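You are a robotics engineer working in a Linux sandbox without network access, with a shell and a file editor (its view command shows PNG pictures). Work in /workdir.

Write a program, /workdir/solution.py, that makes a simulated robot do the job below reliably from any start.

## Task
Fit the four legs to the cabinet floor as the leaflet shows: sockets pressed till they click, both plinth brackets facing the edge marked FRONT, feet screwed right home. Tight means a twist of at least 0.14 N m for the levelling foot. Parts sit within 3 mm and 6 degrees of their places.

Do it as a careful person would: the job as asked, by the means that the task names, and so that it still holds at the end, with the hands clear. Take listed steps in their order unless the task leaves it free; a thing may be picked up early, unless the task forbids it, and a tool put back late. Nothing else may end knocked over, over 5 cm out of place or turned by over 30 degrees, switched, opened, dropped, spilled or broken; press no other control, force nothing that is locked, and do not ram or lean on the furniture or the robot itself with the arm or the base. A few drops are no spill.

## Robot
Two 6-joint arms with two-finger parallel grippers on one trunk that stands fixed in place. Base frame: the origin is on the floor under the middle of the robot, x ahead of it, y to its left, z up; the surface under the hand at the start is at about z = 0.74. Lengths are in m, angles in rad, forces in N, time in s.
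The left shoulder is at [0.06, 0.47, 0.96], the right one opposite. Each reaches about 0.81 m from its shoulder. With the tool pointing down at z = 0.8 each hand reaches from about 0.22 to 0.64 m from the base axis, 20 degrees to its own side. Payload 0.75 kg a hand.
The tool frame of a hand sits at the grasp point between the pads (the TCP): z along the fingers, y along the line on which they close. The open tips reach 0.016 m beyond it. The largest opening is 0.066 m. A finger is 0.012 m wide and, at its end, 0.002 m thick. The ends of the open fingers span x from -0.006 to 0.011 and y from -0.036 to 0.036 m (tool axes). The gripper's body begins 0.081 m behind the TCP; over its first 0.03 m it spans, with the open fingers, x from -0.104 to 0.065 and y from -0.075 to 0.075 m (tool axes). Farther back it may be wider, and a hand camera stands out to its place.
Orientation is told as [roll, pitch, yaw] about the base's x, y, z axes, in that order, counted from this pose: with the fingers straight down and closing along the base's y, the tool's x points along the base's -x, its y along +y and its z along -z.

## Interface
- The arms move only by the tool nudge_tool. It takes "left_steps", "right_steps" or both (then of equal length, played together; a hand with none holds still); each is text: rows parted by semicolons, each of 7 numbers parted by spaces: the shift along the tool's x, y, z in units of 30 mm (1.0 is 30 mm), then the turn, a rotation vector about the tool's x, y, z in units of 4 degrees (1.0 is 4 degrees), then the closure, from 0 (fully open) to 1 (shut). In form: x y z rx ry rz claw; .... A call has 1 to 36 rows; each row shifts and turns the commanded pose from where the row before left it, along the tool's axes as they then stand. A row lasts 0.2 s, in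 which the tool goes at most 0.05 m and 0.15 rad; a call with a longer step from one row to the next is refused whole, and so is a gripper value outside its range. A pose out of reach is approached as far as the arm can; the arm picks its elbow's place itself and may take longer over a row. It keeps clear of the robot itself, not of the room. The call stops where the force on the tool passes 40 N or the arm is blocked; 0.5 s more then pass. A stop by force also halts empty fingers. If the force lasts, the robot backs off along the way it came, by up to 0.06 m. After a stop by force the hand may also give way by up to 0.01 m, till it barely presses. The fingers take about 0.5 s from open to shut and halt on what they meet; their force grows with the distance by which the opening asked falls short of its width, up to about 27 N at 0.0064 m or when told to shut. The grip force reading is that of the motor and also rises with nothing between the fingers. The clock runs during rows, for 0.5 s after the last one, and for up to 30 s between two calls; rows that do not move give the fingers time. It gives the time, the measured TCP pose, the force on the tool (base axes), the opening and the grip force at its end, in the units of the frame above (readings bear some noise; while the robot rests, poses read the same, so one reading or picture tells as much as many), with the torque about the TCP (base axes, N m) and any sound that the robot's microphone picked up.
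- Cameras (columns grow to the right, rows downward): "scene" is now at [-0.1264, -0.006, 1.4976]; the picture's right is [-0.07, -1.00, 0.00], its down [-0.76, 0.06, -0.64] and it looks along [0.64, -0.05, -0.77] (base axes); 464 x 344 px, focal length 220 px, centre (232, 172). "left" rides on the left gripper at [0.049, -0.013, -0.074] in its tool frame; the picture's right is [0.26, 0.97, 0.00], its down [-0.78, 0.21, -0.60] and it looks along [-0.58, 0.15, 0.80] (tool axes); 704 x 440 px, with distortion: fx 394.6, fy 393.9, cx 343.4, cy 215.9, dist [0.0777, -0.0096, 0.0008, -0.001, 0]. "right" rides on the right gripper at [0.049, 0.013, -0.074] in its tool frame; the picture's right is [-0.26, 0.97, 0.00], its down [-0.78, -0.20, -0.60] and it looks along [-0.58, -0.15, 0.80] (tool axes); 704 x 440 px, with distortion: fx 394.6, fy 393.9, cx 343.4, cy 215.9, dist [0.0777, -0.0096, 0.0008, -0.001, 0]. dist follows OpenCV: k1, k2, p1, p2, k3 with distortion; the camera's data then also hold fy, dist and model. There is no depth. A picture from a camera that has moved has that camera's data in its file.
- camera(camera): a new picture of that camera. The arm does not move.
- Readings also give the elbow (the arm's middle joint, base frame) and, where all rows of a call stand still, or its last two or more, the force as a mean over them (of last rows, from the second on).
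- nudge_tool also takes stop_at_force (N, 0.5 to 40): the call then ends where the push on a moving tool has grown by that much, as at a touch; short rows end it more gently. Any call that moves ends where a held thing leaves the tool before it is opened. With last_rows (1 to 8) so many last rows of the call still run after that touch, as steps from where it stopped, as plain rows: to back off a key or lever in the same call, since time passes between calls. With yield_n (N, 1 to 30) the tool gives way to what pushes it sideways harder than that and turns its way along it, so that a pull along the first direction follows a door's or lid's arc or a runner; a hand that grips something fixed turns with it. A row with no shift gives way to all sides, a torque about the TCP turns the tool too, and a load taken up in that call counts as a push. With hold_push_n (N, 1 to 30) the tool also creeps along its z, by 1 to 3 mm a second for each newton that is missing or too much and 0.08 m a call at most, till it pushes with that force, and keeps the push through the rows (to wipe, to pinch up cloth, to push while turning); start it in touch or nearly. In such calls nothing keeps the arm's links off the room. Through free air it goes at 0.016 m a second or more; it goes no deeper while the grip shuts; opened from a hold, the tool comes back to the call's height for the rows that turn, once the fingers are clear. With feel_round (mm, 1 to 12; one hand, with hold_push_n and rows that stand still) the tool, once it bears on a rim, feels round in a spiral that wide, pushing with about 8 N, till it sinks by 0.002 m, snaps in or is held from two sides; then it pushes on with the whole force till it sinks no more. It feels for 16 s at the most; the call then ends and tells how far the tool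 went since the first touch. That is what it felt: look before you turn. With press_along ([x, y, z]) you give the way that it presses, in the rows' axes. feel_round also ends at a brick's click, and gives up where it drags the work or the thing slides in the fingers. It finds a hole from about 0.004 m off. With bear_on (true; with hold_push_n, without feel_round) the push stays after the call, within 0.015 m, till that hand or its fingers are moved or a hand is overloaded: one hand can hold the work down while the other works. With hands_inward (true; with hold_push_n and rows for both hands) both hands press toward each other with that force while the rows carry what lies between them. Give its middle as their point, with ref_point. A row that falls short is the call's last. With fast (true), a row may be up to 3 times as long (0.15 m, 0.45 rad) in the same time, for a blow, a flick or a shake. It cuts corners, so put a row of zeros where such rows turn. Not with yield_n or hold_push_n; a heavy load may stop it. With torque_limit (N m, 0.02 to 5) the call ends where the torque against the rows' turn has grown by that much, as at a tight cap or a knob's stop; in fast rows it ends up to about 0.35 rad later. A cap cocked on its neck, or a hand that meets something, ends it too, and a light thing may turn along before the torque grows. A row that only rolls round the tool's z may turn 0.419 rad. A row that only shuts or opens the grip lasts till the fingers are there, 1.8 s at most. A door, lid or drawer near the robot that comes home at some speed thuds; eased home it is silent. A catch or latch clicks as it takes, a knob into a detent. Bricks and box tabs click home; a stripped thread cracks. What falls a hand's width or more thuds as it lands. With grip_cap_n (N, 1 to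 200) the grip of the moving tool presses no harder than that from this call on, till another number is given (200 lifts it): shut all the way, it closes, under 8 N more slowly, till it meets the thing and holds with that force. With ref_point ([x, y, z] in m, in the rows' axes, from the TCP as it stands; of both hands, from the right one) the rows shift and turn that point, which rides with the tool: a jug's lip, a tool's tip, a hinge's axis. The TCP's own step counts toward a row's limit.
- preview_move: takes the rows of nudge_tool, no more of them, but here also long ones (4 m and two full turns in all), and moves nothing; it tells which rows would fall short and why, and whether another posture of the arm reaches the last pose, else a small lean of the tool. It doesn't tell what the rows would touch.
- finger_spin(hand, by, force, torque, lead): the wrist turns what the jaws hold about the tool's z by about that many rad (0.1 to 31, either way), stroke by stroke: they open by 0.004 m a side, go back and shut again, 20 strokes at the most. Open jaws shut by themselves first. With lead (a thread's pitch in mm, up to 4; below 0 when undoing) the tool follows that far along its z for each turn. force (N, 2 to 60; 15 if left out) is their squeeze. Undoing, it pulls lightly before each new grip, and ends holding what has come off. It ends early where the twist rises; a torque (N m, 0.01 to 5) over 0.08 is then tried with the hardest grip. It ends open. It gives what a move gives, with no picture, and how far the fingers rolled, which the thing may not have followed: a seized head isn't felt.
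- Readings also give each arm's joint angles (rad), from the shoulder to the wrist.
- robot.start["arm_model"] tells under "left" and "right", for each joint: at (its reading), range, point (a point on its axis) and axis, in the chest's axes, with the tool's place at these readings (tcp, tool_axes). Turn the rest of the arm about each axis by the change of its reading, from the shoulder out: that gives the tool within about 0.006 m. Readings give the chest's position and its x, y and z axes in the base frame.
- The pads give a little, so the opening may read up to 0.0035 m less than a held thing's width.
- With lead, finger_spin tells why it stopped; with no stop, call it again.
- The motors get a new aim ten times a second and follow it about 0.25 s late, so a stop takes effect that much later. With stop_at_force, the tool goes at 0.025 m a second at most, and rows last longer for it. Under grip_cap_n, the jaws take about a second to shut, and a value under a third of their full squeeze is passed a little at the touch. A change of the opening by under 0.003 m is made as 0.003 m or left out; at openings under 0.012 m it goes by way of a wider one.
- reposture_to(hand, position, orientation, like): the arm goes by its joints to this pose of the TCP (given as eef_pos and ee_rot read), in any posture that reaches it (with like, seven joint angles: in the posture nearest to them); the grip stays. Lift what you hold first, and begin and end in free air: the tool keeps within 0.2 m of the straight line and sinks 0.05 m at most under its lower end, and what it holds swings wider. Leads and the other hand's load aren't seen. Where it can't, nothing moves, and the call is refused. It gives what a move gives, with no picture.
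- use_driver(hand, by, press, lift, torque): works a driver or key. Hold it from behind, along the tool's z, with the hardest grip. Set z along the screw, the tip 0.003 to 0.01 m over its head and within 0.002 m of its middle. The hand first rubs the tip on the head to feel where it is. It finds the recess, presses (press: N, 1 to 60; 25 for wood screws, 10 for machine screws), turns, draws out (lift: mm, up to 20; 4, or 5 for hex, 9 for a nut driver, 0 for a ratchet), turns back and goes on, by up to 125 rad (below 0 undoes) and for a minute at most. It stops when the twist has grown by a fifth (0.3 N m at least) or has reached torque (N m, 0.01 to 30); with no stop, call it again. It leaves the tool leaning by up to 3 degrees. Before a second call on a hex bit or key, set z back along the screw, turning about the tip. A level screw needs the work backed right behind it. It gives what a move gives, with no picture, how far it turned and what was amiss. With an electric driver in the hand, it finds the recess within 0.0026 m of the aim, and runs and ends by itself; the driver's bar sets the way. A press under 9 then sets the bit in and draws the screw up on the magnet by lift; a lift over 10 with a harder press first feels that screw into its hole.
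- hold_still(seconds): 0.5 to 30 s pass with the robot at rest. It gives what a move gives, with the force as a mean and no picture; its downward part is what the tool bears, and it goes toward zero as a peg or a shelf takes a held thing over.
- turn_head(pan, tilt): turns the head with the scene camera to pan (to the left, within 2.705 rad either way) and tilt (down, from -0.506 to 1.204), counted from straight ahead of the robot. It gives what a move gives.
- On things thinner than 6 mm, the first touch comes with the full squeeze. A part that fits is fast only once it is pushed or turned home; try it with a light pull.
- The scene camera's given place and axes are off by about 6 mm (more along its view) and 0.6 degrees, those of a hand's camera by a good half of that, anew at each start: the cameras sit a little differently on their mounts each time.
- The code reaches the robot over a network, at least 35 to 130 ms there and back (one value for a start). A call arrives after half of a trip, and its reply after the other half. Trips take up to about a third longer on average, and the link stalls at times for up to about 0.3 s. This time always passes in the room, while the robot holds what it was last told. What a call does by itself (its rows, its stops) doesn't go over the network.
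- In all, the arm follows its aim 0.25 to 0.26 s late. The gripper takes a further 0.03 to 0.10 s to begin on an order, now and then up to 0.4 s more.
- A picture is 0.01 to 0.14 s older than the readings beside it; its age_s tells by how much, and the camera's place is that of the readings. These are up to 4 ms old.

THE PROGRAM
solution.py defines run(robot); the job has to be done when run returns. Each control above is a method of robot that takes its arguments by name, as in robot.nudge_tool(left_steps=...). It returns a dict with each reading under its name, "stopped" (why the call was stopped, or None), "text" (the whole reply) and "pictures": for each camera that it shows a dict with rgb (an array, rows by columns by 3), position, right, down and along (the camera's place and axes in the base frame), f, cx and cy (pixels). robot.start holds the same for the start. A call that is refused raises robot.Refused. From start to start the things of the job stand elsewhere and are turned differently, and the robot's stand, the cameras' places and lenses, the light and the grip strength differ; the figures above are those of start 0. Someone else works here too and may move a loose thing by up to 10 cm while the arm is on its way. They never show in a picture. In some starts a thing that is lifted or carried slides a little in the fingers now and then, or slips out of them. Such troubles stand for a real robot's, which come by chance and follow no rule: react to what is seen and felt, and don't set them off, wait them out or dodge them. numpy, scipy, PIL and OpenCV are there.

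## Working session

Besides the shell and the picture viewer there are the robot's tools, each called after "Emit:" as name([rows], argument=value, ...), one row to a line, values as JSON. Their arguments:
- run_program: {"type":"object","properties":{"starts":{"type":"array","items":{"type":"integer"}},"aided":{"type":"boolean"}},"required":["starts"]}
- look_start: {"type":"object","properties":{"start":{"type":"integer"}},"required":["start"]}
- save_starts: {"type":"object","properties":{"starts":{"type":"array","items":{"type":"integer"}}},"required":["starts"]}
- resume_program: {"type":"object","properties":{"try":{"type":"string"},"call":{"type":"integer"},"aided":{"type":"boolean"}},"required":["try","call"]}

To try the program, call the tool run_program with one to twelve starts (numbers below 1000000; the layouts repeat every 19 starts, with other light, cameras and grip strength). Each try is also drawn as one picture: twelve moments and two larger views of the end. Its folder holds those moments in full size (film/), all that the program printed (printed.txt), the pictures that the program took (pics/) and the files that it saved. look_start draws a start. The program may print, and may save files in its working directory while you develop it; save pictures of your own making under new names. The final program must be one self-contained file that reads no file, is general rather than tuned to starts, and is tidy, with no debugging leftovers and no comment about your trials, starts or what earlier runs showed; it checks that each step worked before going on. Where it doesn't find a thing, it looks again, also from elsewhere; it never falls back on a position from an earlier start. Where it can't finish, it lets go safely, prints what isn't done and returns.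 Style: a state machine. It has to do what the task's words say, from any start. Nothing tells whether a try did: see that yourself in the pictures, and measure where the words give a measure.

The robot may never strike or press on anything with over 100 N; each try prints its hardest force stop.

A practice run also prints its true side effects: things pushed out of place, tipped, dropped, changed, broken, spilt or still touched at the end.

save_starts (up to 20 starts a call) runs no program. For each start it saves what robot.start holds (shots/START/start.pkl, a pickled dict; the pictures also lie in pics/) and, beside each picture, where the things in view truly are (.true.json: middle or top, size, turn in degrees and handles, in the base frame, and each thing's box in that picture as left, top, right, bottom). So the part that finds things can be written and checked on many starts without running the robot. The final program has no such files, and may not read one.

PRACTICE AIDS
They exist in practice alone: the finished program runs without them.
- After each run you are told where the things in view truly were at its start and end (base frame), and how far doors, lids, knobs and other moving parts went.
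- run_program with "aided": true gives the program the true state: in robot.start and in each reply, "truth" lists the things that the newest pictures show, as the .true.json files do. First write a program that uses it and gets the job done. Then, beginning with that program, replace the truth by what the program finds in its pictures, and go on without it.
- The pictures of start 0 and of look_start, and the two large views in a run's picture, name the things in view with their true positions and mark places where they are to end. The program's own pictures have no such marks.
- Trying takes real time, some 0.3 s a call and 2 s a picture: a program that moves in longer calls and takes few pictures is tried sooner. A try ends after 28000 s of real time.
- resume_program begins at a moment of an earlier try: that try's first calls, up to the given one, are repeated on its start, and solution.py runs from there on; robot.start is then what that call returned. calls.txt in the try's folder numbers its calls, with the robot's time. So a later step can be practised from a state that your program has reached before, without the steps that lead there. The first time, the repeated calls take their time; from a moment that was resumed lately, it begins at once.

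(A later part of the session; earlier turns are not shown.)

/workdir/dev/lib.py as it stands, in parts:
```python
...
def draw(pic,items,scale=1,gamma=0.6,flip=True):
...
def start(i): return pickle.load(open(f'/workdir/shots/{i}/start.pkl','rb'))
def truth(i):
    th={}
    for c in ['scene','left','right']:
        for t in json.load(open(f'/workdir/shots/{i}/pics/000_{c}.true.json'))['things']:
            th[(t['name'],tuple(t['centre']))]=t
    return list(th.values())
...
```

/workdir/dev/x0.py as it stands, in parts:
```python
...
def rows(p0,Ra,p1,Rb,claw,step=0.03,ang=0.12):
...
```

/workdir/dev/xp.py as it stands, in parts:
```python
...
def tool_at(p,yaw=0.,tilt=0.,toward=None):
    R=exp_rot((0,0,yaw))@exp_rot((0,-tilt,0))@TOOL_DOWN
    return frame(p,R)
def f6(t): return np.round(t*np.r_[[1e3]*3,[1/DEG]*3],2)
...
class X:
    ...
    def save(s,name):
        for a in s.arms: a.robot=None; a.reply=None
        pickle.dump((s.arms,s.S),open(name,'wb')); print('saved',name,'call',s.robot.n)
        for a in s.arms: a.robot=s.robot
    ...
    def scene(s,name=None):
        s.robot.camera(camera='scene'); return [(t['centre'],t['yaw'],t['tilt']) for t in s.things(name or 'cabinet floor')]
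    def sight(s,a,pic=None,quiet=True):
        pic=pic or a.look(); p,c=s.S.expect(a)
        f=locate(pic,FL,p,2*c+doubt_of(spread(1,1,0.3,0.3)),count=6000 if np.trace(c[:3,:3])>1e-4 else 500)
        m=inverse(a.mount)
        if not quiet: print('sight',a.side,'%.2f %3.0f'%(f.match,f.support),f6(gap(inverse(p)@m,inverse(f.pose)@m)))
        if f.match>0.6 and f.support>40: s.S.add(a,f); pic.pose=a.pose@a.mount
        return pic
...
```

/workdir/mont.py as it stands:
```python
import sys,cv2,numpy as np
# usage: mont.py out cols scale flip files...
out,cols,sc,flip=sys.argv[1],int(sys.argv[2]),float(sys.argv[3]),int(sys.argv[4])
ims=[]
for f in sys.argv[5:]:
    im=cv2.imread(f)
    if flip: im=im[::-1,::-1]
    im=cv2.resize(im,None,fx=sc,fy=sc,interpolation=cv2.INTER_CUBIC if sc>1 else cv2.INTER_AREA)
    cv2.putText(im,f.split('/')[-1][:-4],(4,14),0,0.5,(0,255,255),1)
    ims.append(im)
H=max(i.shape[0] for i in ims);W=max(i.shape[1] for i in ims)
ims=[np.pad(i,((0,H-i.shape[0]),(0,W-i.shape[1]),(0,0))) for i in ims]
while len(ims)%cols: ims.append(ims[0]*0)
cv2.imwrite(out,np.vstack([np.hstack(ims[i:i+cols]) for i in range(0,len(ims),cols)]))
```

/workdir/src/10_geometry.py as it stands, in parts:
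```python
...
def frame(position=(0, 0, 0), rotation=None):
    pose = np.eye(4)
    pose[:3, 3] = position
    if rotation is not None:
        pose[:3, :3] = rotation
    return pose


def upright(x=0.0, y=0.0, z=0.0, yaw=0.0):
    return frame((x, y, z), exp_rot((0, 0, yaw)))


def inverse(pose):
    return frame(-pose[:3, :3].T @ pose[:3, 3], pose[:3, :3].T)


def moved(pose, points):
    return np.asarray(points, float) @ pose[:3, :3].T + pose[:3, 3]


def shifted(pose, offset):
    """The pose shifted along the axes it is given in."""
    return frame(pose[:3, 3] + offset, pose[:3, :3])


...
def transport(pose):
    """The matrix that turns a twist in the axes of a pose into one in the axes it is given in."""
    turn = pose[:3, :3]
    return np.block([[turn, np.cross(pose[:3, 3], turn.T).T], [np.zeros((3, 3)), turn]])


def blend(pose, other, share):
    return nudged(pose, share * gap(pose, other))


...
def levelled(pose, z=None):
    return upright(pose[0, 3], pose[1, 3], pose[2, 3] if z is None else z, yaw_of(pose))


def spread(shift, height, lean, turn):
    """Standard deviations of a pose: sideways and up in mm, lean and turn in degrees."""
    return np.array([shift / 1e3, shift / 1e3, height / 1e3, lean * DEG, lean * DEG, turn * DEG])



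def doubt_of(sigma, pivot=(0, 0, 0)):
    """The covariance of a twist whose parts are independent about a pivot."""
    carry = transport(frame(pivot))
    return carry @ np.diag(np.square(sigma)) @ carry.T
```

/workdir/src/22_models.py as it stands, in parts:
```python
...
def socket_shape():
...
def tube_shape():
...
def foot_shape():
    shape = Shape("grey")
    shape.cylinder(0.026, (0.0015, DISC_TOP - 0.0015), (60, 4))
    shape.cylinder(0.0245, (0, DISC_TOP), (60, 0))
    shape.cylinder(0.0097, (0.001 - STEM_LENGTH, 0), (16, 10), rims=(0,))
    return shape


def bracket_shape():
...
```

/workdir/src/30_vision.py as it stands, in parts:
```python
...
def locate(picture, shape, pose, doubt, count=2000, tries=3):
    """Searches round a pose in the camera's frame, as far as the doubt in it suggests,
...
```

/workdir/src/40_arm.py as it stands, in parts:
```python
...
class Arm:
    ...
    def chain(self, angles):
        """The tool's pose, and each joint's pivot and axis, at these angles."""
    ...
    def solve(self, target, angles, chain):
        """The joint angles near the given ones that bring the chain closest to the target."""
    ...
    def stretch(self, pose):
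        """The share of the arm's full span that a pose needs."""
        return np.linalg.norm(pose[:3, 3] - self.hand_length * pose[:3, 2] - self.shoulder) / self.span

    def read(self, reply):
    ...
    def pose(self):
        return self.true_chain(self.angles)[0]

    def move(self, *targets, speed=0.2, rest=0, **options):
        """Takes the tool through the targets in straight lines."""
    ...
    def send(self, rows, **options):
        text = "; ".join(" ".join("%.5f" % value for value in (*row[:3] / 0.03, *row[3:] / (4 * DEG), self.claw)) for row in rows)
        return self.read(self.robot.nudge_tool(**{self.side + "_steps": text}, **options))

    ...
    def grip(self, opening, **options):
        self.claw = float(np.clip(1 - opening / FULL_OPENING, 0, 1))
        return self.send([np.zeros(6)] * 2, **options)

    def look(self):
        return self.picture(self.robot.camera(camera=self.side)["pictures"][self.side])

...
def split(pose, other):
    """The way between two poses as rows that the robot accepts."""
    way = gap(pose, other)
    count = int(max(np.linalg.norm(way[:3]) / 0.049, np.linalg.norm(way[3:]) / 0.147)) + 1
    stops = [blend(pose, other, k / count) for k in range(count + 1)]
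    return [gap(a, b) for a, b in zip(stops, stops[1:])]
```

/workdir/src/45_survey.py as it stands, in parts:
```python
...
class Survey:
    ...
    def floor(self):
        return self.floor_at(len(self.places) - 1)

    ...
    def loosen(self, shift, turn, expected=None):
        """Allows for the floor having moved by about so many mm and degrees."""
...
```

View /workdir/tmp/m.png

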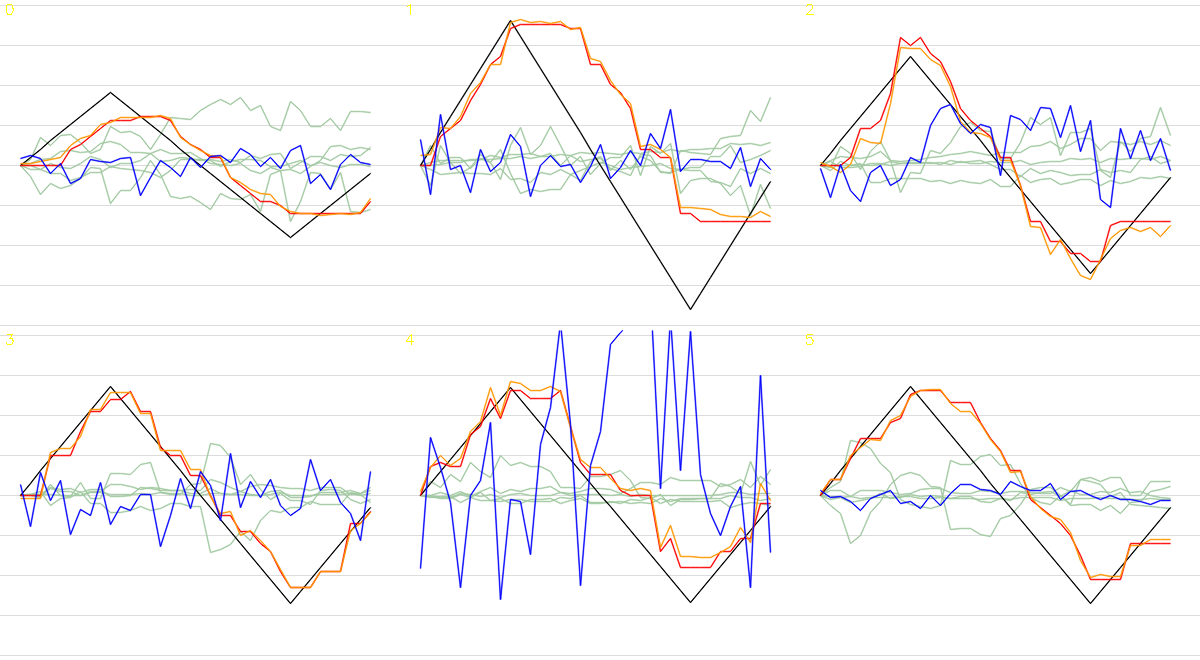

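```bash
cd /workdir; cat >> dev/xp.py <<'EOF'

SH={'socket':socket_shape(),'tube':tube_shape(),'foot':foot_shape(),'bracket':bracket_shape()}
def shot(pic,items,name):
    cv2.imwrite(name,draw(pic,items)[...,::-1])
def see(a,kind,pose,sigma,name=None,pic=None):
    pic=pic or a.look(); f=locate(pic,SH[kind],inverse(pic.pose)@pose,doubt_of(sigma))
    if name: shot(pic,[(SH[kind],f.pose)],name)
    print('see',kind,'%.2f %d'%(f.match,f.support),f6(gap(pose,pic.pose@f.pose)))
    return pic.pose@f.pose
def held(a,kind,rel,name=None,sigma=None,pic=None):
    pic=pic or a.look(); sig=np.r_[3e-3,0.7e-3,3e-3,1*DEG,4*DEG,1.5*DEG] if sigma is None else sigma
    c=transport(inverse(rel)); d=c@np.diag(sig**2)@c.T
    f=locate(pic,SH[kind],inverse(a.mount)@rel,d)
    if name: shot(pic,[(SH[kind],f.pose)],name)
    print('held',kind,'%.2f %d'%(f.match,f.support),f6(gap(rel,a.mount@f.pose)),'open %.1f'%(a.opening*1e3))
    return a.mount@f.pose
def leg(x,i,j,z=0): return x.S.floor@upright(i*LEG_X,j*LEG_Y,z)
def line_up(a,T,point,tol=0.001,drop=0.002,n=5):
    for k in range(n):
        a.move(shifted(T,UP*drop*(n-1-k)),rest=1)
        e=moved(a.pose,point)-moved(T,point)
        print('  up',np.round(e*1e3,1),f6(gap(T,a.pose))[3:])
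def gist(r): return ' '.join(l for l in r['text'].split('\n') if not any(l.startswith(x) for x in ('left_','right_','time_s','chest','head pan','truth')) and 'joints allow' not in l)
EOF
cat > solution.py <<'EOF'
import sys; sys.path.insert(0,'/workdir/dev')
from xp import *
def run(robot):
    x=X(robot,'/workdir/runs/010_start1/cal.pkl'); L,R=x.arms; a=L
    R.move(tool_at((0.3,-0.33,1.0)))
    P=upright(0.454,0.256,0.751,2*DEG)
    GR=frame((0.003,0,0.025),TOOL_DOWN)
    a.move(shifted(a.pose,UP*0.08),shifted(P@GR,(-0.03,0,0.08)),rest=1)
    P=see(a,'socket',P,spread(8,2,1,5),'a.png')
    G=levelled(P)@GR
    a.move(shifted(G,UP*0.04),rest=1); a.move(shifted(G,UP*0.012),rest=1); a.move(G,rest=1); print(f6(gap(G,a.pose)))
    rel=inverse(a.pose)@P
    a.grip(0); print(a.opening,a.reply['left_gripper_force'])
    a.move(shifted(G,UP*0.06),rest=1)
    rel=held(a,'socket',rel,'b.png')
    T=leg(x,-1,1)
    a.move(shifted(T@inverse(rel),UP*0.06),rest=1)
    pic=a.look(); rel=held(a,'socket',rel,'c.png',pic=pic)
    pic.screens.append((SH['socket'],inverse(a.mount)@rel,0.002)); x.sight(a,pic,quiet=False)
    T=leg(x,-1,1)@inverse(rel)
    line_up(a,shifted(T,UP*(PEG_LENGTH+0.003)),rel[:3,3])
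    x.rel=rel; np.save('rel.npy',rel); x.save('s1.pkl')
    down=tuple(float(v) for v in a.chain(a.angles)[0][:3,:3].T@-UP) 
    down=tuple(float(v) for v in a.pose[:3,:3].T@-UP)
    r=a.send([np.zeros(6)]*4,hold_push_n=30,feel_round=4,press_along=list(down)); print(gist(r),a.force,f6(gap(leg(x,-1,1),a.pose@rel)))
    rel=held(a,'socket',rel,'d.png'); print(f6(gap(leg(x,-1,1),a.pose@rel)))
    a.grip(0.066); a.move(shifted(a.pose,(-0.02,0,0.07)),rest=1)
    pic=x.sight(a,quiet=False)
    see(a,'socket',leg(x,-1,1),spread(2,4,2,2),'e.png',pic)
    print(x.scene('leg socket'))
EOF
```

```text
(no output)
```

Emit:
resume_program(try="010_start1", call=24, aided=true)

```text
start 1: the program ran to its end; ended at 56 s after 22 calls; force stops 0; side effects: none; picture: runs/014_start1/film.png
truly, at the start (base frame, m): cabinet floor middle [0.549, 0.004, 0.749], turned -100.0 degrees; leg tube middle [0.469, -0.301, 0.788], turned -86.0 degrees; leg tube middle [0.543, -0.296, 0.788], turned -86.0 degrees; leg tube middle [0.618, -0.291, 0.788], turned -86.0 degrees; leg tube middle [0.693, -0.286, 0.788], turned -86.0 degrees; plinth bracket middle [0.669, 0.277, 0.748], turned -74.0 degrees; plinth bracket middle [0.694, 0.387, 0.748], turned -105.0 degrees; leg socket middle [0.454, 0.256, 0.76], turned -88.0 degrees; levelling foot middle [0.474, -0.385, 0.767], turned -86.0 degrees; leg socket middle [0.403, 0.38, 0.76], turned -98.0 degrees; levelling foot middle [0.549, -0.38, 0.767], turned -86.0 degrees; leg socket middle [0.567, 0.277, 0.76], turned -96.0 degrees; levelling foot middle [0.624, -0.375, 0.767], turned -86.0 degrees; leg socket middle [0.549, 0.399, 0.76], turned -107.0 degrees; levelling foot middle [0.699, -0.37, 0.767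], turned -86.0 degrees; leg rack middle [0.584, -0.336, 0.754], turned -86.0 degrees
truly, at the end (base frame, m): cabinet floor middle [0.548, 0.004, 0.749], turned -100.0 degrees; leg tube middle [0.469, -0.301, 0.788], turned -86.0 degrees; leg tube middle [0.543, -0.296, 0.788], turned -86.0 degrees; leg tube middle [0.618, -0.291, 0.788], turned -86.0 degrees; leg tube middle [0.693, -0.286, 0.788], turned -86.0 degrees; plinth bracket middle [0.669, 0.277, 0.748], turned -74.0 degrees; plinth bracket middle [0.694, 0.387, 0.748], turned -105.0 degrees; leg socket middle [0.487, 0.151, 0.768], turned -100.0 degrees; levelling foot middle [0.474, -0.385, 0.767], turned -86.0 degrees; leg socket middle [0.403, 0.38, 0.76], turned -98.0 degrees; levelling foot middle [0.549, -0.38, 0.767], turned -86.0 degrees; leg socket middle [0.567, 0.277, 0.76], turned -96.0 degrees; levelling foot middle [0.624, -0.375, 0.767], turned -86.0 degrees; leg socket middle [0.549, 0.399, 0.76], turned -107.0 degrees; levelling foot middle [0.699, -0.37, 0.767], turned -86.0 degrees; leg rack middle [0.584, -0.336, 0.754], turned -86.0 degrees
see socket 0.79 198 [ 2.57 -6.59 -2.21  0.26 -0.41 -0.17]
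[-1.21 -0.44 -1.23  0.13  0.11 -0.16]
0.0389 30.2
held socket 0.66 147 [-0.25 -0.32  2.21 -0.77  0.24  0.25] open 38.9
held socket 0.84 174 [ 0.01 -0.04 -0.01 -0.04 -0.01  0.02] open 38.9
sight left 0.98  81 [ 0.4   0.08 -0.34  0.01  0.06 -0.02]
  up [1.7 0.  7.3] [ 0.24 -0.3   0.42]
  up [-0.4  0.6  4.5] [-0.17  0.08 -0.14]
  up [ 0.1 -0.2  3.3] [ 0.06 -0.2  -0.17]
  up [ 0.7 -1.1  3.2] [ 0.34 -0.28  0.1 ]
  up [-0.3  0.1 -0.6] [0.04 0.12 0.11]
saved s1.pkl call 16
the left tool went since the first touch: [0.0002, 0.0, -0.0082] heard: snap stopped in row 4 (left hand): it sank and bears again, or is held from two sides; the commanded pose is now the measured one [-1.5  1.1  1.8] [ 0.39  0.83 -0.53 -0.02  0.28  0.18]
held socket 0.84 172 [ 0.1   0.    0.19  0.12 -0.54  0.09] open 38.9
[ 0.41  0.16 -0.56  0.2  -0.12  0.18]
sight left 0.74 127 [-0.19  0.15 -0.12 -0.05  0.03  0.02]
see socket 0.84 207 [ 0.78 -0.02 -1.94  0.14 -0.14  0.2 ]
[([0.487, 0.151, 0.768], -100.0, 0), ([0.403, 0.38, 0.76], -98.0, 0), ([0.567, 0.277, 0.76], -96.0, 0), ([0.549, 0.399, 0.76], -107.0, 0)]
```

```bash
cd /workdir; cat runs/014_start1/trace.txt | cut -c1-260; cat runs/014_start1/calls.txt | tail -8 | cut -c1-200; python mont.py tmp/m.png 3 0.8 0 runs/014_start1/[a-e].png
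```

```text
1 0.9s nudge_tool {'right_steps': 3} [[0.3011, -0.3257, 1.004], [2.9, 2.2, 0.7], [0.02, 0.0, -0.03], 0.066] | 
2 1.9s nudge_tool {'left_steps': 10} [[0.431, 0.2625, 0.8572], [-2.7, 1.6, 0.6], [-0.04, -0.02, 0.01], 0.066] | 
3 1.0s camera {'camera': 'left'}  | 
4 0.8s nudge_tool {'left_steps': 3} [[0.4591, 0.2561, 0.8125], [-3.2, 1.3, 0.3], [0.06, 0.01, 0.01], 0.066] | 
5 0.6s nudge_tool {'left_steps': 2} [[0.4611, 0.2552, 0.7865], [0.8, -1.4, 0.3], [0.02, 0.02, -0.06], 0.066] | 
6 0.7s nudge_tool {'left_steps': 2} [[0.4596, 0.2559, 0.774], [0.1, 0.4, 0.9], [-0.01, 0.02, 0.03], 0.066] | 
7 1.6s nudge_tool {'left_steps': 2} [[0.4596, 0.2563, 0.7735], [1.5, -0.5, 6.0], [0.18, 0.14, -0.02], 0.0389] | 
8 1.3s nudge_tool {'left_steps': 3} [[0.4584, 0.2573, 0.8318], [-0.5, -0.1, -2.6], [-0.03, 0.0, 0.05], 0.0389] | 
9 0.8s camera {'camera': 'left'}  | 
10 1.7s nudge_tool {'left_steps': 4} [[0.4922, 0.1532, 0.8409], [-3.6, 2.9, -0.8], [-0.02, -0.05, 0.07], 0.0389] | 
11 0.8s camera {'camera': 'left'}  | 
12 1.4s nudge_tool {'left_steps': 2} [[0.4947, 0.1512, 0.8014], [-0.1, -0.7, 0.2], [0.05, 0.03, -0.07], 0.0389] | 
13 1.2s nudge_tool {'left_steps': 2} [[0.4928, 0.1517, 0.7986], [0.3, -0.6, 0.4], [-0.01, 0.02, -0.01], 0.0389] | 
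14 1.4s nudge_tool {'left_steps': 2} [[0.4932, 0.151, 0.7974], [-3.7, 3.5, -0.3], [-0.03, -0.05, 0.03], 0.0389] | 
15 1.2s nudge_tool {'left_steps': 2} [[0.4937, 0.1502, 0.7972], [-1.0, 0.6, -0.2], [0.05, 0.06, 0.03], 0.0389] | 
16 1.2s nudge_tool {'left_steps': 2} [[0.4929, 0.1512, 0.7934], [-2.6, 2.7, 0.6], [-0.03, -0.03, 0.0], 0.0389] | 
17 5.8s nudge_tool {'left_steps': 4, 'hold_push_n': 30, 'feel_round': 4, 'press_along': [-0.007038349967366953, -0.006627928797978362, 0.9999532650027129]} [[0.4937, 0.1519, 0.7795], [-1.5, 1.1, 1.8], [-0.1, -0.31, 0.06], 0.0389] | the left tool went since the
18 1.0s camera {'camera': 'left'}  | 
19 1.3s nudge_tool {'left_steps': 2} [[0.4939, 0.1519, 0.7809], [-0.1, 0.0, 0.1], [0.0, 0.01, 0.03], 0.066] | 
20 0.8s nudge_tool {'left_steps': 3} [[0.4747, 0.154, 0.8536], [3.9, -3.4, -0.5], [0.01, -0.07, 0.0], 0.066] | 
21 0.8s camera {'camera': 'left'}  | 
22 0.5s camera {'camera': 'scene'}  | 
39 48.2 s nudge_tool
40 49.2 s nudge_tool
41 53.3 s nudge_tool
42 53.3 s camera
43 54.7 s nudge_tool
44 55.8 s nudge_tool
45 55.9 s camera
46 56.2 s camera
```

View /workdir/tmp/m.png

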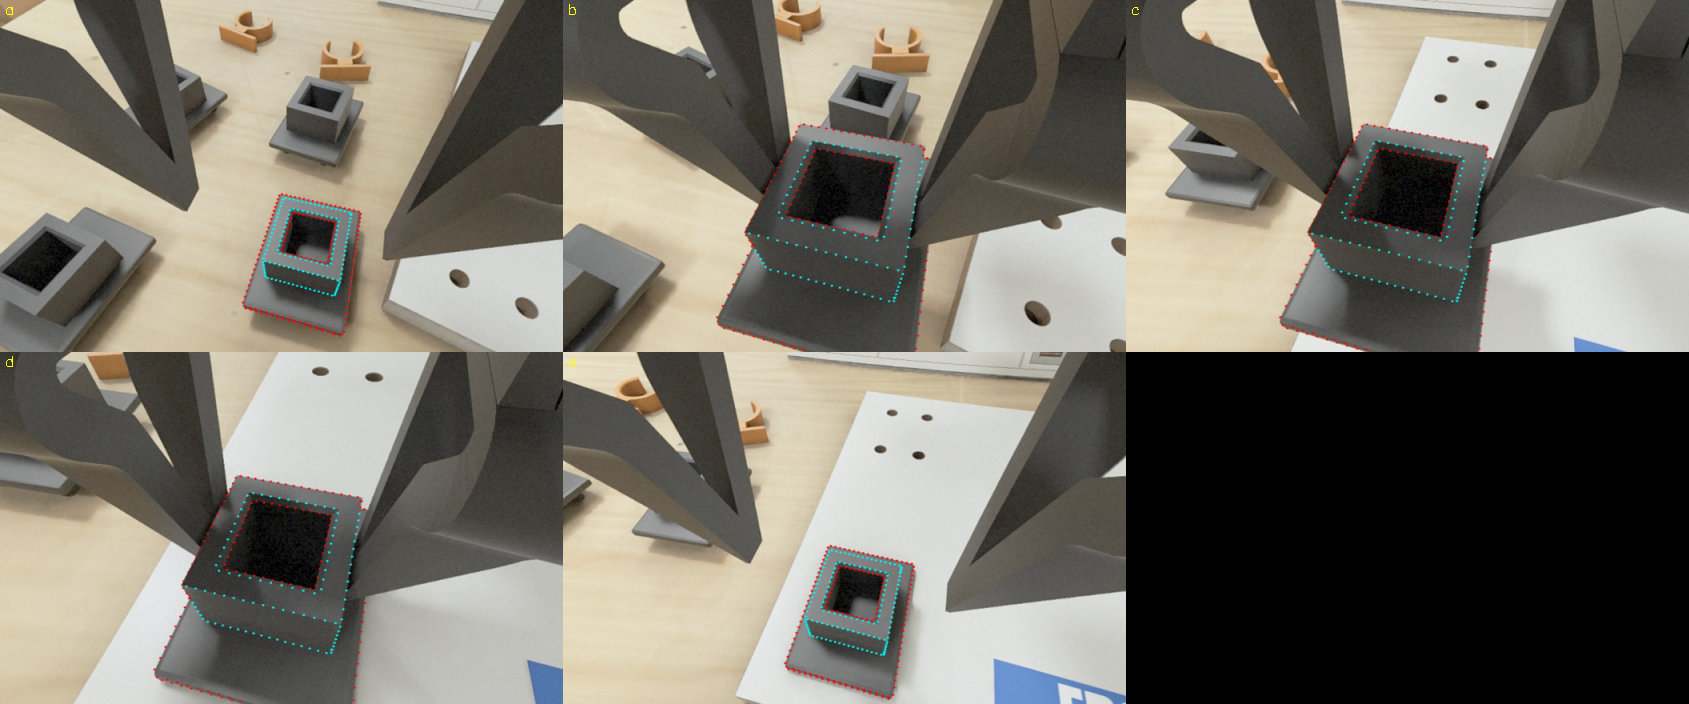

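```bash
cd /workdir; cat > tmp/a.py <<'EOF'
import sys; sys.path.insert(0,'/workdir/dev')
from xp import *
class Rb: pass
for i in range(19):
    rb=Rb(); rb.start=start(i); L,R=Arm(rb,'left'),Arm(rb,'right'); th=truth(i)
    def need(a,p,z):
        d=np.array(p[:2])-a.shoulder[:2]; yaw=np.arctan2(d[1],d[0])
        for t in range(0,70):
            if a.stretch(tool_at((*p[:2],z),yaw,t*DEG))<0.975: return t
        return 99
    B=[t for t in th if t['name']=='cabinet floor'][0]
    o=lambda n,a,z:sorted(need(a,t['centre'],z) for t in th if t['name']==n)
    br=[(need(L,t['centre'],0.757),round(t['yaw']+90-np.degrees(np.arctan2(t['centre'][1]-.47,t['centre'][0]-.06)))) for t in th if t['name']=='plinth bracket']
    print(i,B['centre'][:2],B['yaw']+90,'sock',o('leg socket',L,0.776),'tube',o('leg tube',R,0.815),'foot',o('levelling foot',R,0.788),'brk',br, 'sh',L.shoulder)
print(L.hand_length,L.span)
EOF
python tmp/a.py
```

```text
0 [0.504, -0.067] 3.0 sock [0, 0, 0, 0] tube [0, 0, 0, 0] foot [0, 0, 0, 1] brk [(9, 53), (28, -54)] sh [0.0601 0.4698 0.96  ]
1 [0.549, 0.004] -10.0 sock [0, 0, 0, 0] tube [0, 0, 0, 21] foot [0, 0, 0, 17] brk [(14, 34), (15, -8)] sh [0.06   0.4702 0.9598]
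2 [0.566, -0.025] -3.0 sock [0, 0, 0, 0] tube [0, 0, 0, 12] foot [0, 0, 0, 2] brk [(25, 44), (16, -22)] sh [0.06 0.47 0.96]
3 [0.55, -0.008] 15.0 sock [0, 0, 0, 0] tube [0, 0, 0, 17] foot [0, 0, 0, 10] brk [(19, 49), (17, -42)] sh [0.0599 0.47   0.9599]
4 [0.565, 0.008] -10.0 sock [0, 0, 0, 0] tube [0, 0, 0, 4] foot [0, 0, 0, 0] brk [(19, 29), (18, -24)] sh [0.06   0.4699 0.9598]
5 [0.545, -0.039] 3.0 sock [0, 0, 0, 0] tube [0, 0, 0, 1] foot [0, 0, 0, 0] brk [(6, 66), (11, -14)] sh [0.06   0.4698 0.9599]
6 [0.581, -0.011] -5.0 sock [0, 0, 0, 0] tube [0, 0, 0, 18] foot [0, 0, 0, 6] brk [(18, 23), (10, -43)] sh [0.0599 0.4701 0.96  ]
7 [0.537, -0.022] -8.0 sock [0, 0, 0, 0] tube [0, 0, 0, 4] foot [0, 0, 0, 0] brk [(39, 32), (13, -5)] sh [0.06   0.4697 0.9599]
8 [0.486, -0.068] 10.0 sock [0, 0, 0, 0] tube [0, 0, 0, 6] foot [0, 0, 0, 0] brk [(5, 29), (30, -15)] sh [0.0601 0.4699 0.96  ]
9 [0.572, 0.023] -2.0 sock [0, 0, 0, 0] tube [0, 0, 0, 14] foot [0, 0, 0, 7] brk [(26, 44), (26, -22)] sh [0.06   0.4701 0.9601]
10 [0.56, -0.017] 9.0 sock [0, 0, 0, 0] tube [0, 0, 0, 15] foot [0, 0, 0, 10] brk [(24, 43), (35, -2)] sh [0.0597 0.4699 0.9599]
11 [0.553, 0.003] -10.0 sock [0, 0, 0, 0] tube [0, 0, 0, 2] foot [0, 0, 0, 0] brk [(19, 39), (19, -25)] sh [0.0599 0.4701 0.96  ]
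12 [0.416, -0.03] 1.0 sock [0, 0, 0, 0] tube [0, 0, 0, 0] foot [0, 0, 0, 0] brk [(35, 18), (23, -36)] sh [0.06   0.4701 0.9601]
13 [0.521, -0.013] 6.0 sock [0, 0, 0, 0] tube [0, 0, 0, 13] foot [0, 0, 0, 7] brk [(12, 40), (11, -14)] sh [0.0598 0.47   0.96  ]
14 [0.549, -0.006] 2.0 sock [0, 0, 0, 0] tube [0, 0, 0, 11] foot [0, 0, 0, 6] brk [(8, 25), (14, -55)] sh [0.06   0.4699 0.96  ]
15 [0.523, -0.035] -1.0 sock [0, 0, 0, 0] tube [0, 0, 4, 26] foot [0, 0, 3, 25] brk [(19, 80), (0, -39)] sh [0.06   0.4701 0.9599]
16 [0.563, -0.007] 12.0 sock [0, 0, 0, 0] tube [0, 0, 0, 18] foot [0, 0, 0, 16] brk [(15, 28), (16, -34)] sh [0.0601 0.47   0.9599]
17 [0.549, -0.035] -2.0 sock [0, 0, 0, 0] tube [0, 0, 0, 16] foot [0, 0, 0, 8] brk [(27, 36), (8, -21)] sh [0.0598 0.47   0.96  ]
18 [0.544, -0.004] -11.0 sock [0, 0, 0, 0] tube [0, 0, 0, 16] foot [0, 0, 0, 16] brk [(32, 27), (2, -6)] sh [0.0601 0.4699 0.9597]
0.19974526277236213 0.6058010256433631
```

```bash
cd /workdir; python mont.py tmp/m.png 4 1.0 0 shots/{0,1,2,3,4,5,6,7,8,9,10,11}/pics/000_scene.png
```

```text
(no output)
```

View /workdir/tmp/m.png

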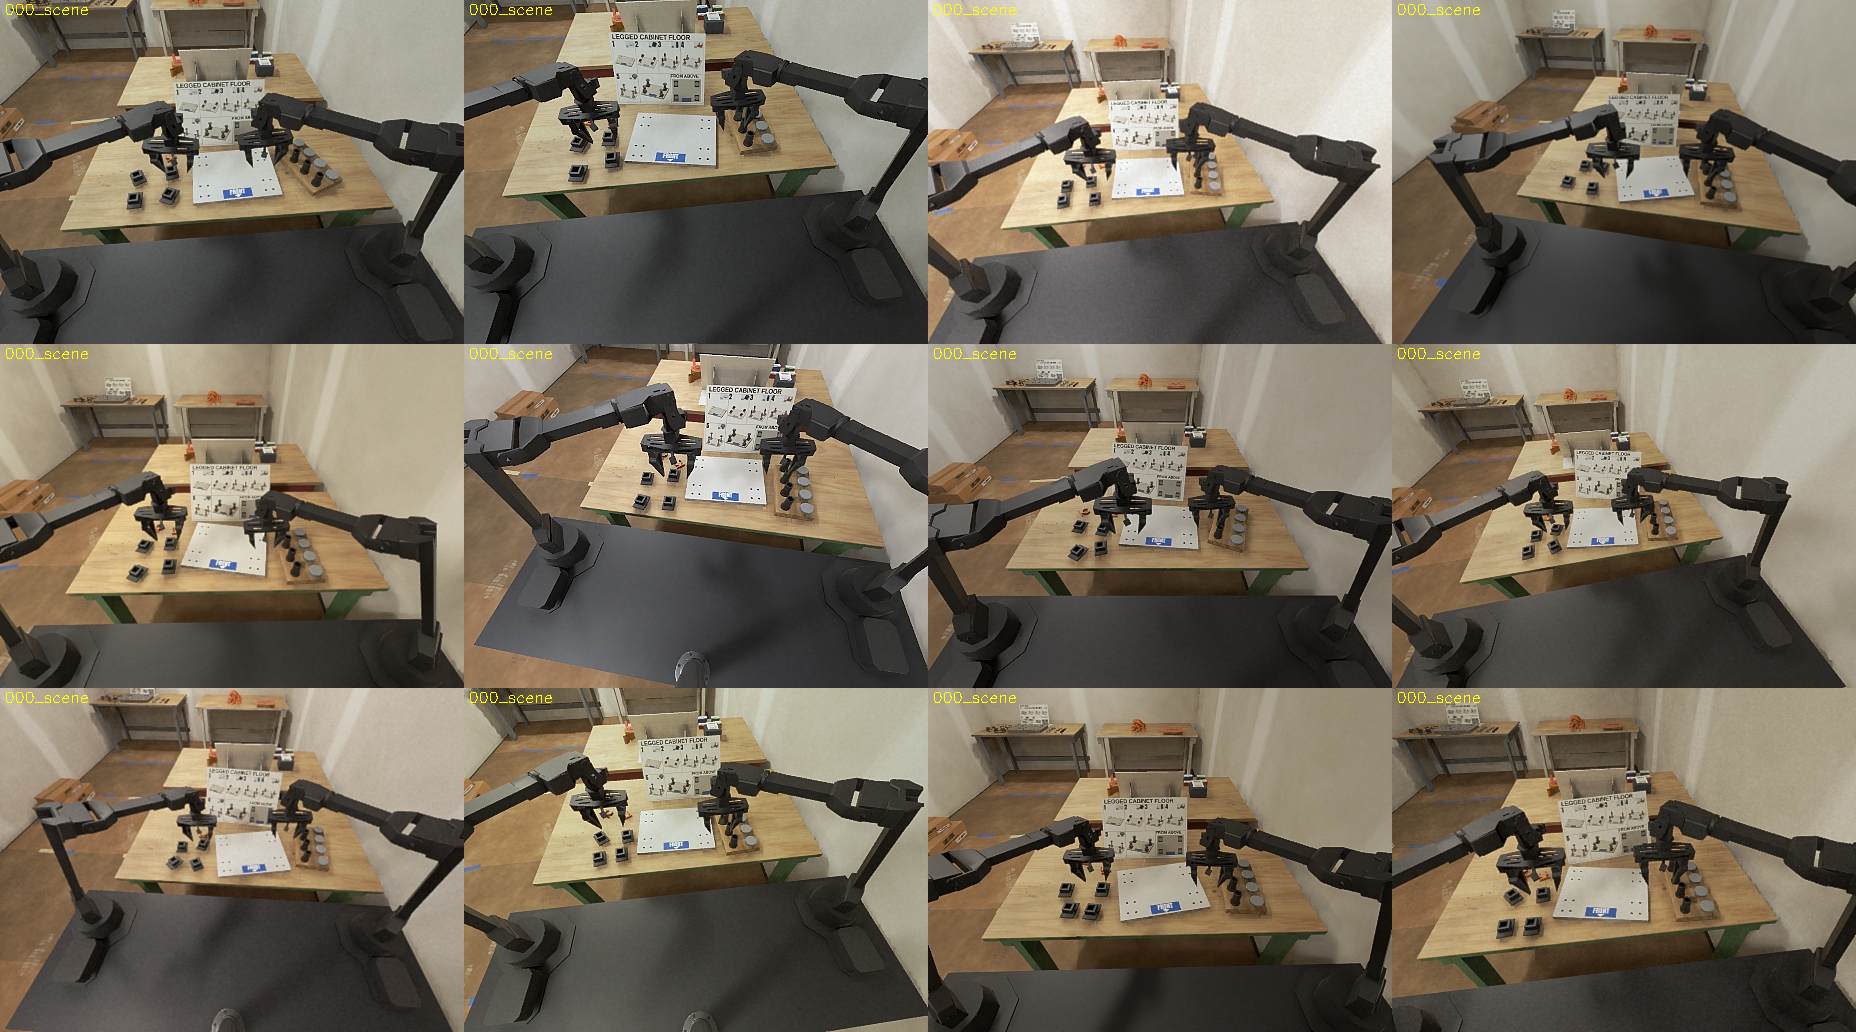

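```bash
cd /workdir; cat >> dev/xp.py <<'EOF'

PAD=np.array([0.0033,0,0.008])
GH={'socket':0.017,'tube':0.040,'bracket':0.010,'foot':0.007}; DROP={'socket':0.011,'tube':0.024,'bracket':0.,'foot':0.0277}
def grasp(kind,turn,tilt):
    return tool_at((0,0,GH[kind]),turn,tilt)@frame(-PAD)
def pick(a,kind,P,turn=0.,tilt=0.,name=None,sig=None):
    GR=grasp(kind,turn,tilt); G=P@GR
    back=lambda G,d,s=0: G@frame((s,0,-d))
    hi=max(a.pose[2,3],0.93)
    V=shifted(back(G,0.04,0.03),UP*0.04)
    a.move(shifted(a.pose,UP*(hi-a.pose[2,3])),shifted(V,UP*max(0,hi-V[2,3])),V,rest=1)
    P=see(a,kind,P,spread(6,2,0.5,5) if sig is None else sig,name)
    P=levelled(P); G=P@GR
    a.move(shifted(G,UP*0.045),rest=1); a.move(shifted(G,UP*0.012),rest=1); a.move(G,rest=1); print('  at',f6(gap(G,a.pose)))
    rel=inverse(a.pose)@P
    a.grip(0); print('  grip',a.opening,a.reply[a.side+'_gripper_force'])
    a.move(shifted(G,UP*0.06),rest=1)
    return held(a,kind,rel,name and 'h'+name)
def over(x,a,kind,rel,T,up,name=None):
    hi=max(a.pose[2,3],0.93); V=shifted(T()@inverse(rel),UP*(up+0.03))
    a.move(shifted(a.pose,UP*(hi-a.pose[2,3])),shifted(V,UP*max(0,hi-V[2,3])),V,rest=1)
    pic=a.look(); rel=held(a,kind,rel,name,pic=pic)
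    pic.screens.append((SH[kind],inverse(a.mount)@rel,0.002)); x.sight(a,pic,quiet=False)
    return rel
def down_of(a): return [float(v) for v in a.pose[:3,:3].T@-UP]
def put(x,a,kind,rel,T,name=None):
    rel=over(x,a,kind,rel,T,0.0,name); G=T()@inverse(rel)
    a.move(shifted(G,UP*0.008),rest=1); print('  over',f6(gap(G,a.pose)),'stretch %.2f'%a.stretch(G))
    r=a.move(shifted(G,-UP*0.01),speed=0.02,stop_at_force=3); print('  down',gist(r),f6(gap(T(),a.pose@rel)),a.force)
    P=a.pose@rel
    a.grip(0.066); a.move(shifted(a.pose,UP*0.07),rest=1)
    return P
def push(x,a,kind,rel,T,lead,name=None,force=30,feel=4):
    rel=over(x,a,kind,rel,T,lead,name); G=T()@inverse(rel)
    line_up(a,shifted(G,UP*(lead+0.003)),rel[:3,3],n=3,drop=0.003)
    r=a.send([np.zeros(6)]*4,hold_push_n=force,feel_round=feel,press_along=down_of(a)); print(gist(r),a.force,f6(gap(T(),a.pose@rel)))
    rel=held(a,kind,rel,name and 'p'+name); print('  seated',f6(gap(T(),a.pose@rel)))
    return rel
def leave(a,up=0.07): a.grip(0.066); a.move(shifted(a.pose,UP*up),rest=1)
def park(a): a.move(shifted(a.pose,UP*max(0,0.95-a.pose[2,3])),tool_at((0.32,a.sign*0.33,0.98)))
def rows_for(a,goals):
    angles,slack=a.angles,a.slack; aim=a.chain(angles+SAG+slack)[0]; rows=[]
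    for g in goals:
        goal=a.solve(g,angles,a.true_chain)
        slack=np.clip(slack+8*(goal-angles),np.minimum(slack,-0.85*PLAY),np.maximum(slack,0.85*PLAY))
        angles,last,aim=goal,aim,a.chain(goal+SAG+slack)[0]; rows.append(gap(last,aim))
    a.slack=slack
    return "; ".join(" ".join("%.5f" % value for value in (*row[:3] / 0.03, *row[3:] / (4 * DEG), a.claw)) for row in rows)
EOF
cat > solution.py <<'EOF'
import sys; sys.path.insert(0,'/workdir/dev')
from xp import *
def run(robot):
    x=X(robot,'/workdir/runs/014_start1/s1.pkl'); L,R=x.arms; L.claw=0
    P=upright(0.567,0.272,0.751,-6*DEG)
    rel=pick(L,'socket',P,0,14*DEG,'a.png')
    T=lambda: x.S.floor@upright(-0.10,-0.02,0.011,-40*DEG)
    P=put(x,L,'socket',rel,T,'b.png'); park(L)
    rel=pick(R,'socket',P,90*DEG,14*DEG,'c.png')
    rel=push(x,R,'socket',rel,lambda:leg(x,-1,-1),0.011,'d.png'); leave(R)
    x.sight(R,quiet=False); print(x.scene('leg socket'))
    x.save('s2.pkl')
    for a in (L,R):
        G=leg(x,-1,a.sign)@grasp('socket',0,0)
        a.move(shifted(G,UP*0.12),shifted(G,UP*0.04),rest=1); a.move(shifted(G,UP*0.012),rest=1); a.move(G,rest=1); a.grip(0); print(a.opening)
    B=x.S.floor; goal=upright(0.43,0.0,B[2,3],-3*DEG)
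    rels=[inverse(B)@a.pose for a in (L,R)]
    n=20
    r=x.robot.nudge_tool(**{a.side+'_steps':rows_for(a,[blend(B,goal,(k+1)/n)@rel for k in range(n)]) for a,rel in zip((L,R),rels)})
    print(gist(r))
    for a,rel in zip((L,R),rels): a.read(r); print(f6(gap(goal,a.pose@inverse(rel))),f6(gap(goal@rel,a.pose)),a.force)
    print(x.scene())
    for a in (L,R): leave(a)
    print(x.scene())
    x.S.loosen(15,3,goal)
    for a in (L,R): x.sight(a,quiet=False)
    print(x.S.places)
    x.save('s3.pkl')
EOF
```

```text
(no output)
```

Emit:
resume_program(try="014_start1", call=45, aided=true)

```text
start 1: the program ran to its end; ended at 137 s after 51 calls; force stops 0; side effects: none; picture: runs/015_start1/film.png
truly, at the start (base frame, m): cabinet floor middle [0.549, 0.004, 0.749], turned -100.0 degrees; leg tube middle [0.469, -0.301, 0.788], turned -86.0 degrees; leg tube middle [0.543, -0.296, 0.788], turned -86.0 degrees; leg tube middle [0.618, -0.291, 0.788], turned -86.0 degrees; leg tube middle [0.693, -0.286, 0.788], turned -86.0 degrees; plinth bracket middle [0.669, 0.277, 0.748], turned -74.0 degrees; plinth bracket middle [0.694, 0.387, 0.748], turned -105.0 degrees; leg socket middle [0.454, 0.256, 0.76], turned -88.0 degrees; levelling foot middle [0.474, -0.385, 0.767], turned -86.0 degrees; leg socket middle [0.403, 0.38, 0.76], turned -98.0 degrees; levelling foot middle [0.549, -0.38, 0.767], turned -86.0 degrees; leg socket middle [0.567, 0.277, 0.76], turned -96.0 degrees; levelling foot middle [0.624, -0.375, 0.767], turned -86.0 degrees; leg socket middle [0.549, 0.399, 0.76], turned -107.0 degrees; levelling foot middle [0.699, -0.37, 0.767], turned -86.0 degrees; leg rack middle [0.584, -0.336, 0.754], turned -86.0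 degrees
truly, at the end (base frame, m): cabinet floor middle [0.428, 0.004, 0.749], turned -93.0 degrees; leg tube middle [0.469, -0.301, 0.788], turned -86.0 degrees; leg tube middle [0.543, -0.296, 0.788], turned -86.0 degrees; leg tube middle [0.693, -0.286, 0.788], turned -86.0 degrees; plinth bracket middle [0.669, 0.277, 0.748], turned -74.0 degrees; leg socket middle [0.35, 0.143, 0.768], turned -93.0 degrees; levelling foot middle [0.474, -0.385, 0.767], turned -86.0 degrees; leg socket middle [0.403, 0.38, 0.76], turned -98.0 degrees; levelling foot middle [0.549, -0.38, 0.767], turned -86.0 degrees; leg socket middle [0.336, -0.127, 0.768], turned -93.0 degrees; leg socket middle [0.549, 0.399, 0.76], turned -107.0 degrees; levelling foot middle [0.699, -0.37, 0.767], turned -86.0 degrees; leg rack middle [0.584, -0.336, 0.754], turned -86.0 degrees
see socket 0.94 216 [ 4.79 -1.84 -2.78  0.19 -0.5  -0.6 ]
  at [ 1.9   0.09  3.41  0.24 -0.15 -0.19]
  grip 0.0548 29.5
held socket 0.89 185 [ 0.02  0.29  3.26 -0.06 -0.43  0.28] open 54.8
held socket 0.91 179 [ 0.01  0.01 -0.04  0.05  0.01 -0.02] open 54.8
sight left 0.95 111 [ 0.23  0.63 -0.57  0.12  0.01 -0.08]
  over [ 2.99  2.27 -0.11  0.15  0.49  0.01] stretch 0.93
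  down stopped in row 2 (left hand): the force on the tool changed by as much as was asked; the commanded pose now lies on the row's line, as far along as the tool got [-2.6   2.11 -0.68 -0.26  0.38 -0.01] [-0.2  0.7  1.9]
see socket 0.83 198 [-0.78  0.27 -1.18  0.47 -0.09 -0.19]
  at [ 0.18  0.5   0.9   0.14 -0.18 -0.23]
  grip 0.0389 30.0
held socket 0.90 170 [-0.21  1.29  0.29  1.75 -0.11 -0.27] open 38.9
held socket 0.92 183 [ 0.04  0.08 -0.04  0.1  -0.09 -0.11] open 38.9
sight right 0.61  80 [-0.51 -0.22  0.39  0.12  0.16  0.03]
  up [-0.7  0.4  2.9] [-0.36  0.12 -0.34]
  up [2.  0.8 2.7] [ 0.36  0.1  -0.22]
  up [-1.  -0.2 -0.2] [-0.04  0.07  0.05]
the right tool went since the first touch: [-0.001, -0.001, -0.0065] [-2.2 -4.3 14.4] [ 1.28  2.   -0.56  1.22 -0.92  0.86]
held socket 0.93 182 [-0.02 -0.26  0.22 -0.7  -0.08 -0.62] open 38.9
  seated [ 0.42  0.63  0.2   0.64 -0.98  0.27]
sight right 0.67 177 [-0.55 -0.67  0.11  0.1   0.06  0.08]
[([0.486, 0.151, 0.767], -100.0, 0), ([0.403, 0.38, 0.76], -98.0, 0), ([0.441, -0.116, 0.768], -100.0, 1), ([0.549, 0.399, 0.76], -107.0, 0)]
saved s2.pkl call 34
0.0548
0.0548

[ 0.71 -2.54  1.43 -0.5  -0.2  -0.17] [-1.03 -2.13  0.04  0.5  -0.2   0.17] [ 3.4 -3.3 -0.9]
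[ 1.79 -0.78  1.17  0.55 -0.02 -0.45] [-0.73 -0.31  0.15 -0.55 -0.02  0.45] [ 3.1  4.7 -6.8]
[([0.429, 0.004, 0.749], -93.0, 0)]
[([0.428, 0.004, 0.749], -93.0, 0)]
sight left 0.72 110 [-0.81  1.9  -0.18 -0.02  0.   -0.31]
sight right 0.79 107 [-1.2   0.37  0.13  0.01  0.04  0.02]
[array([ 0.5488, -0.0031, -0.1766]), array([ 0.4282, -0.0024, -0.0586])]
saved s3.pkl call 51
```

```bash
cd /workdir; cat runs/015_start1/trace.txt | cut -c1-330 | sed -n '5,16p;28,51p'; sed -n '72,80p' runs/015_start1/calls.txt; python mont.py tmp/m.png 3 0.8 0 runs/015_start1/{a,ha,b,c,d,pd}.png
```

```text
5 0.9s nudge_tool {'left_steps': 2} [[0.5695, 0.2748, 0.7686], [-2.4, 1.0, 0.3], [0.02, -0.02, -0.05], 0.066] | 
6 1.4s nudge_tool {'left_steps': 2} [[0.569, 0.275, 0.7675], [-2.1, 0.4, 1.8], [0.01, 0.04, 0.02], 0.0548] | 
7 1.6s nudge_tool {'left_steps': 3} [[0.5693, 0.2756, 0.831], [0.5, 0.3, -2.6], [0.0, -0.04, 0.0], 0.0548] | 
8 1.1s camera {'camera': 'left'}  | 
9 5.2s nudge_tool {'left_steps': 15} [[0.4525, -0.0016, 0.8147], [1.1, -0.5, -0.4], [-0.01, 0.06, 0.04], 0.0548] | 
10 1.0s camera {'camera': 'left'}  | 
11 1.9s nudge_tool {'left_steps': 2} [[0.4472, 0.0047, 0.7826], [0.1, -0.9, 9.0], [0.26, 0.01, 0.09], 0.0548] | 
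12 2.2s nudge_tool {'left_steps': 3, 'stop_at_force': 3} [[0.4474, 0.0043, 0.7825], [-0.2, 0.7, 1.9], [-0.06, -0.13, 0.01], 0.0548] | stopped in row 2 (left hand): the force on the tool changed by as much as was asked; the commanded pose now lies on the row's line, as far along as the tool got
13 1.2s nudge_tool {'left_steps': 2} [[0.448, 0.0051, 0.7826], [2.3, -2.0, -0.8], [0.0, 0.02, -0.01], 0.066] | 
14 1.1s nudge_tool {'left_steps': 4} [[0.4459, 0.0063, 0.8549], [-0.7, -0.2, -1.1], [-0.06, -0.02, 0.01], 0.066] | 
15 2.4s nudge_tool {'left_steps': 12} [[0.3178, 0.3384, 0.994], [2.7, -2.1, 0.8], [0.05, -0.02, -0.04], 0.066] | 
16 2.2s nudge_tool {'right_steps': 15} [[0.4153, -0.0161, 0.8605], [1.0, 0.9, 0.5], [-0.03, 0.06, 0.02], 0.066] | 
28 1.5s nudge_tool {'right_steps': 2} [[0.4397, -0.1138, 0.7982], [0.8, 0.3, 0.8], [-0.03, -0.02, -0.04], 0.0389] | 
29 39.0s nudge_tool {'right_steps': 4, 'hold_push_n': 30, 'feel_round': 4, 'press_along': [0.2123702034020527, -0.0012809214979026232, 0.9771884444400106]} [[0.4419, -0.1124, 0.7838], [-2.2, -4.3, 14.4], [-0.25, 0.31, 0.37], 0.0389] | the right tool went since the first touch: [-0.001, -0.001, -0.0065]
30 1.3s camera {'camera': 'right'}  | 
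31 2.9s nudge_tool {'right_steps': 2} [[0.4446, -0.1133, 0.7837], [-0.1, -0.9, 5.5], [0.0, 0.08, -0.04], 0.0657] | heard: snap
32 1.8s nudge_tool {'right_steps': 3} [[0.4368, -0.1127, 0.8361], [0.0, -0.9, -2.3], [0.0, -0.05, -0.01], 0.066] | 
33 1.0s camera {'camera': 'right'}  | 
34 0.6s camera {'camera': 'scene'}  | 
35 2.2s nudge_tool {'left_steps': 10} [[0.4947, 0.1538, 0.8215], [0.8, -0.8, 1.2], [0.0, 0.03, 0.04], 0.066] | 
36 0.8s nudge_tool {'left_steps': 2} [[0.4929, 0.1545, 0.7894], [-0.5, 0.1, 0.2], [0.06, -0.03, 0.02], 0.066] | 
37 0.8s nudge_tool {'left_steps': 2} [[0.4933, 0.1546, 0.7773], [-0.2, 0.2, 1.5], [0.02, 0.0, -0.02], 0.066] | 
38 2.0s nudge_tool {'left_steps': 2} [[0.4927, 0.1532, 0.7768], [-0.7, 0.9, 2.6], [-0.39, 0.01, -0.09], 0.0548] | 
39 7.8s nudge_tool {'right_steps': 17} [[0.4447, -0.1111, 0.8248], [0.1, 0.7, 0.2], [-0.01, 0.02, 0.04], 0.066] | 
40 1.9s nudge_tool {'right_steps': 2} [[0.4391, -0.1152, 0.7916], [-1.4, -1.3, 1.5], [0.0, -0.06, -0.05], 0.066] | 
41 1.9s nudge_tool {'right_steps': 2} [[0.4406, -0.1167, 0.7797], [-3.5, -3.5, 0.5], [-0.05, 0.01, -0.05], 0.066] | 
42 3.2s nudge_tool {'right_steps': 2} [[0.4411, -0.1138, 0.7799], [-0.9, 1.0, 3.2], [-0.05, 0.07, -0.11], 0.0548] | 
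43 11.0s nudge_tool {'left_steps': 20, 'right_steps': 20} [[0.3578, 0.1457, 0.7767], [3.4, -3.3, -0.9], [0.11, 0.03, -0.14], 0.0548] | 
44 0.8s camera {'camera': 'scene'}  | 
45 1.8s nudge_tool {'left_steps': 2} [[0.3546, 0.1486, 0.7747], [1.4, -1.2, -1.8], [0.0, -0.01, -0.03], 0.066] | 
46 2.2s nudge_tool {'left_steps': 3} [[0.3521, 0.1495, 0.8438], [0.3, 0.4, -1.8], [-0.03, -0.01, -0.04], 0.066] | 
47 1.3s nudge_tool {'right_steps': 2} [[0.3367, -0.1245, 0.7804], [2.0, 3.3, -2.3], [0.01, 0.05, 0.0], 0.066] | 
48 0.8s nudge_tool {'right_steps': 3} [[0.3367, -0.1266, 0.8511], [-0.4, -0.1, -2.3], [0.02, -0.01, 0.08], 0.066] | 
49 0.4s camera {'camera': 'scene'}  | 
50 0.9s camera {'camera': 'left'}  | 
51 1.0s camera {'camera': 'right'}  | 
72 91.7 s nudge_tool
73 92.6 s nudge_tool
74 110.8 s nudge_tool
75 110.8 s camera
76 112.2 s nudge_tool
77 113.3 s nudge_tool
78 113.4 s camera
79 113.6 s camera
80 116.2 s nudge_tool
```

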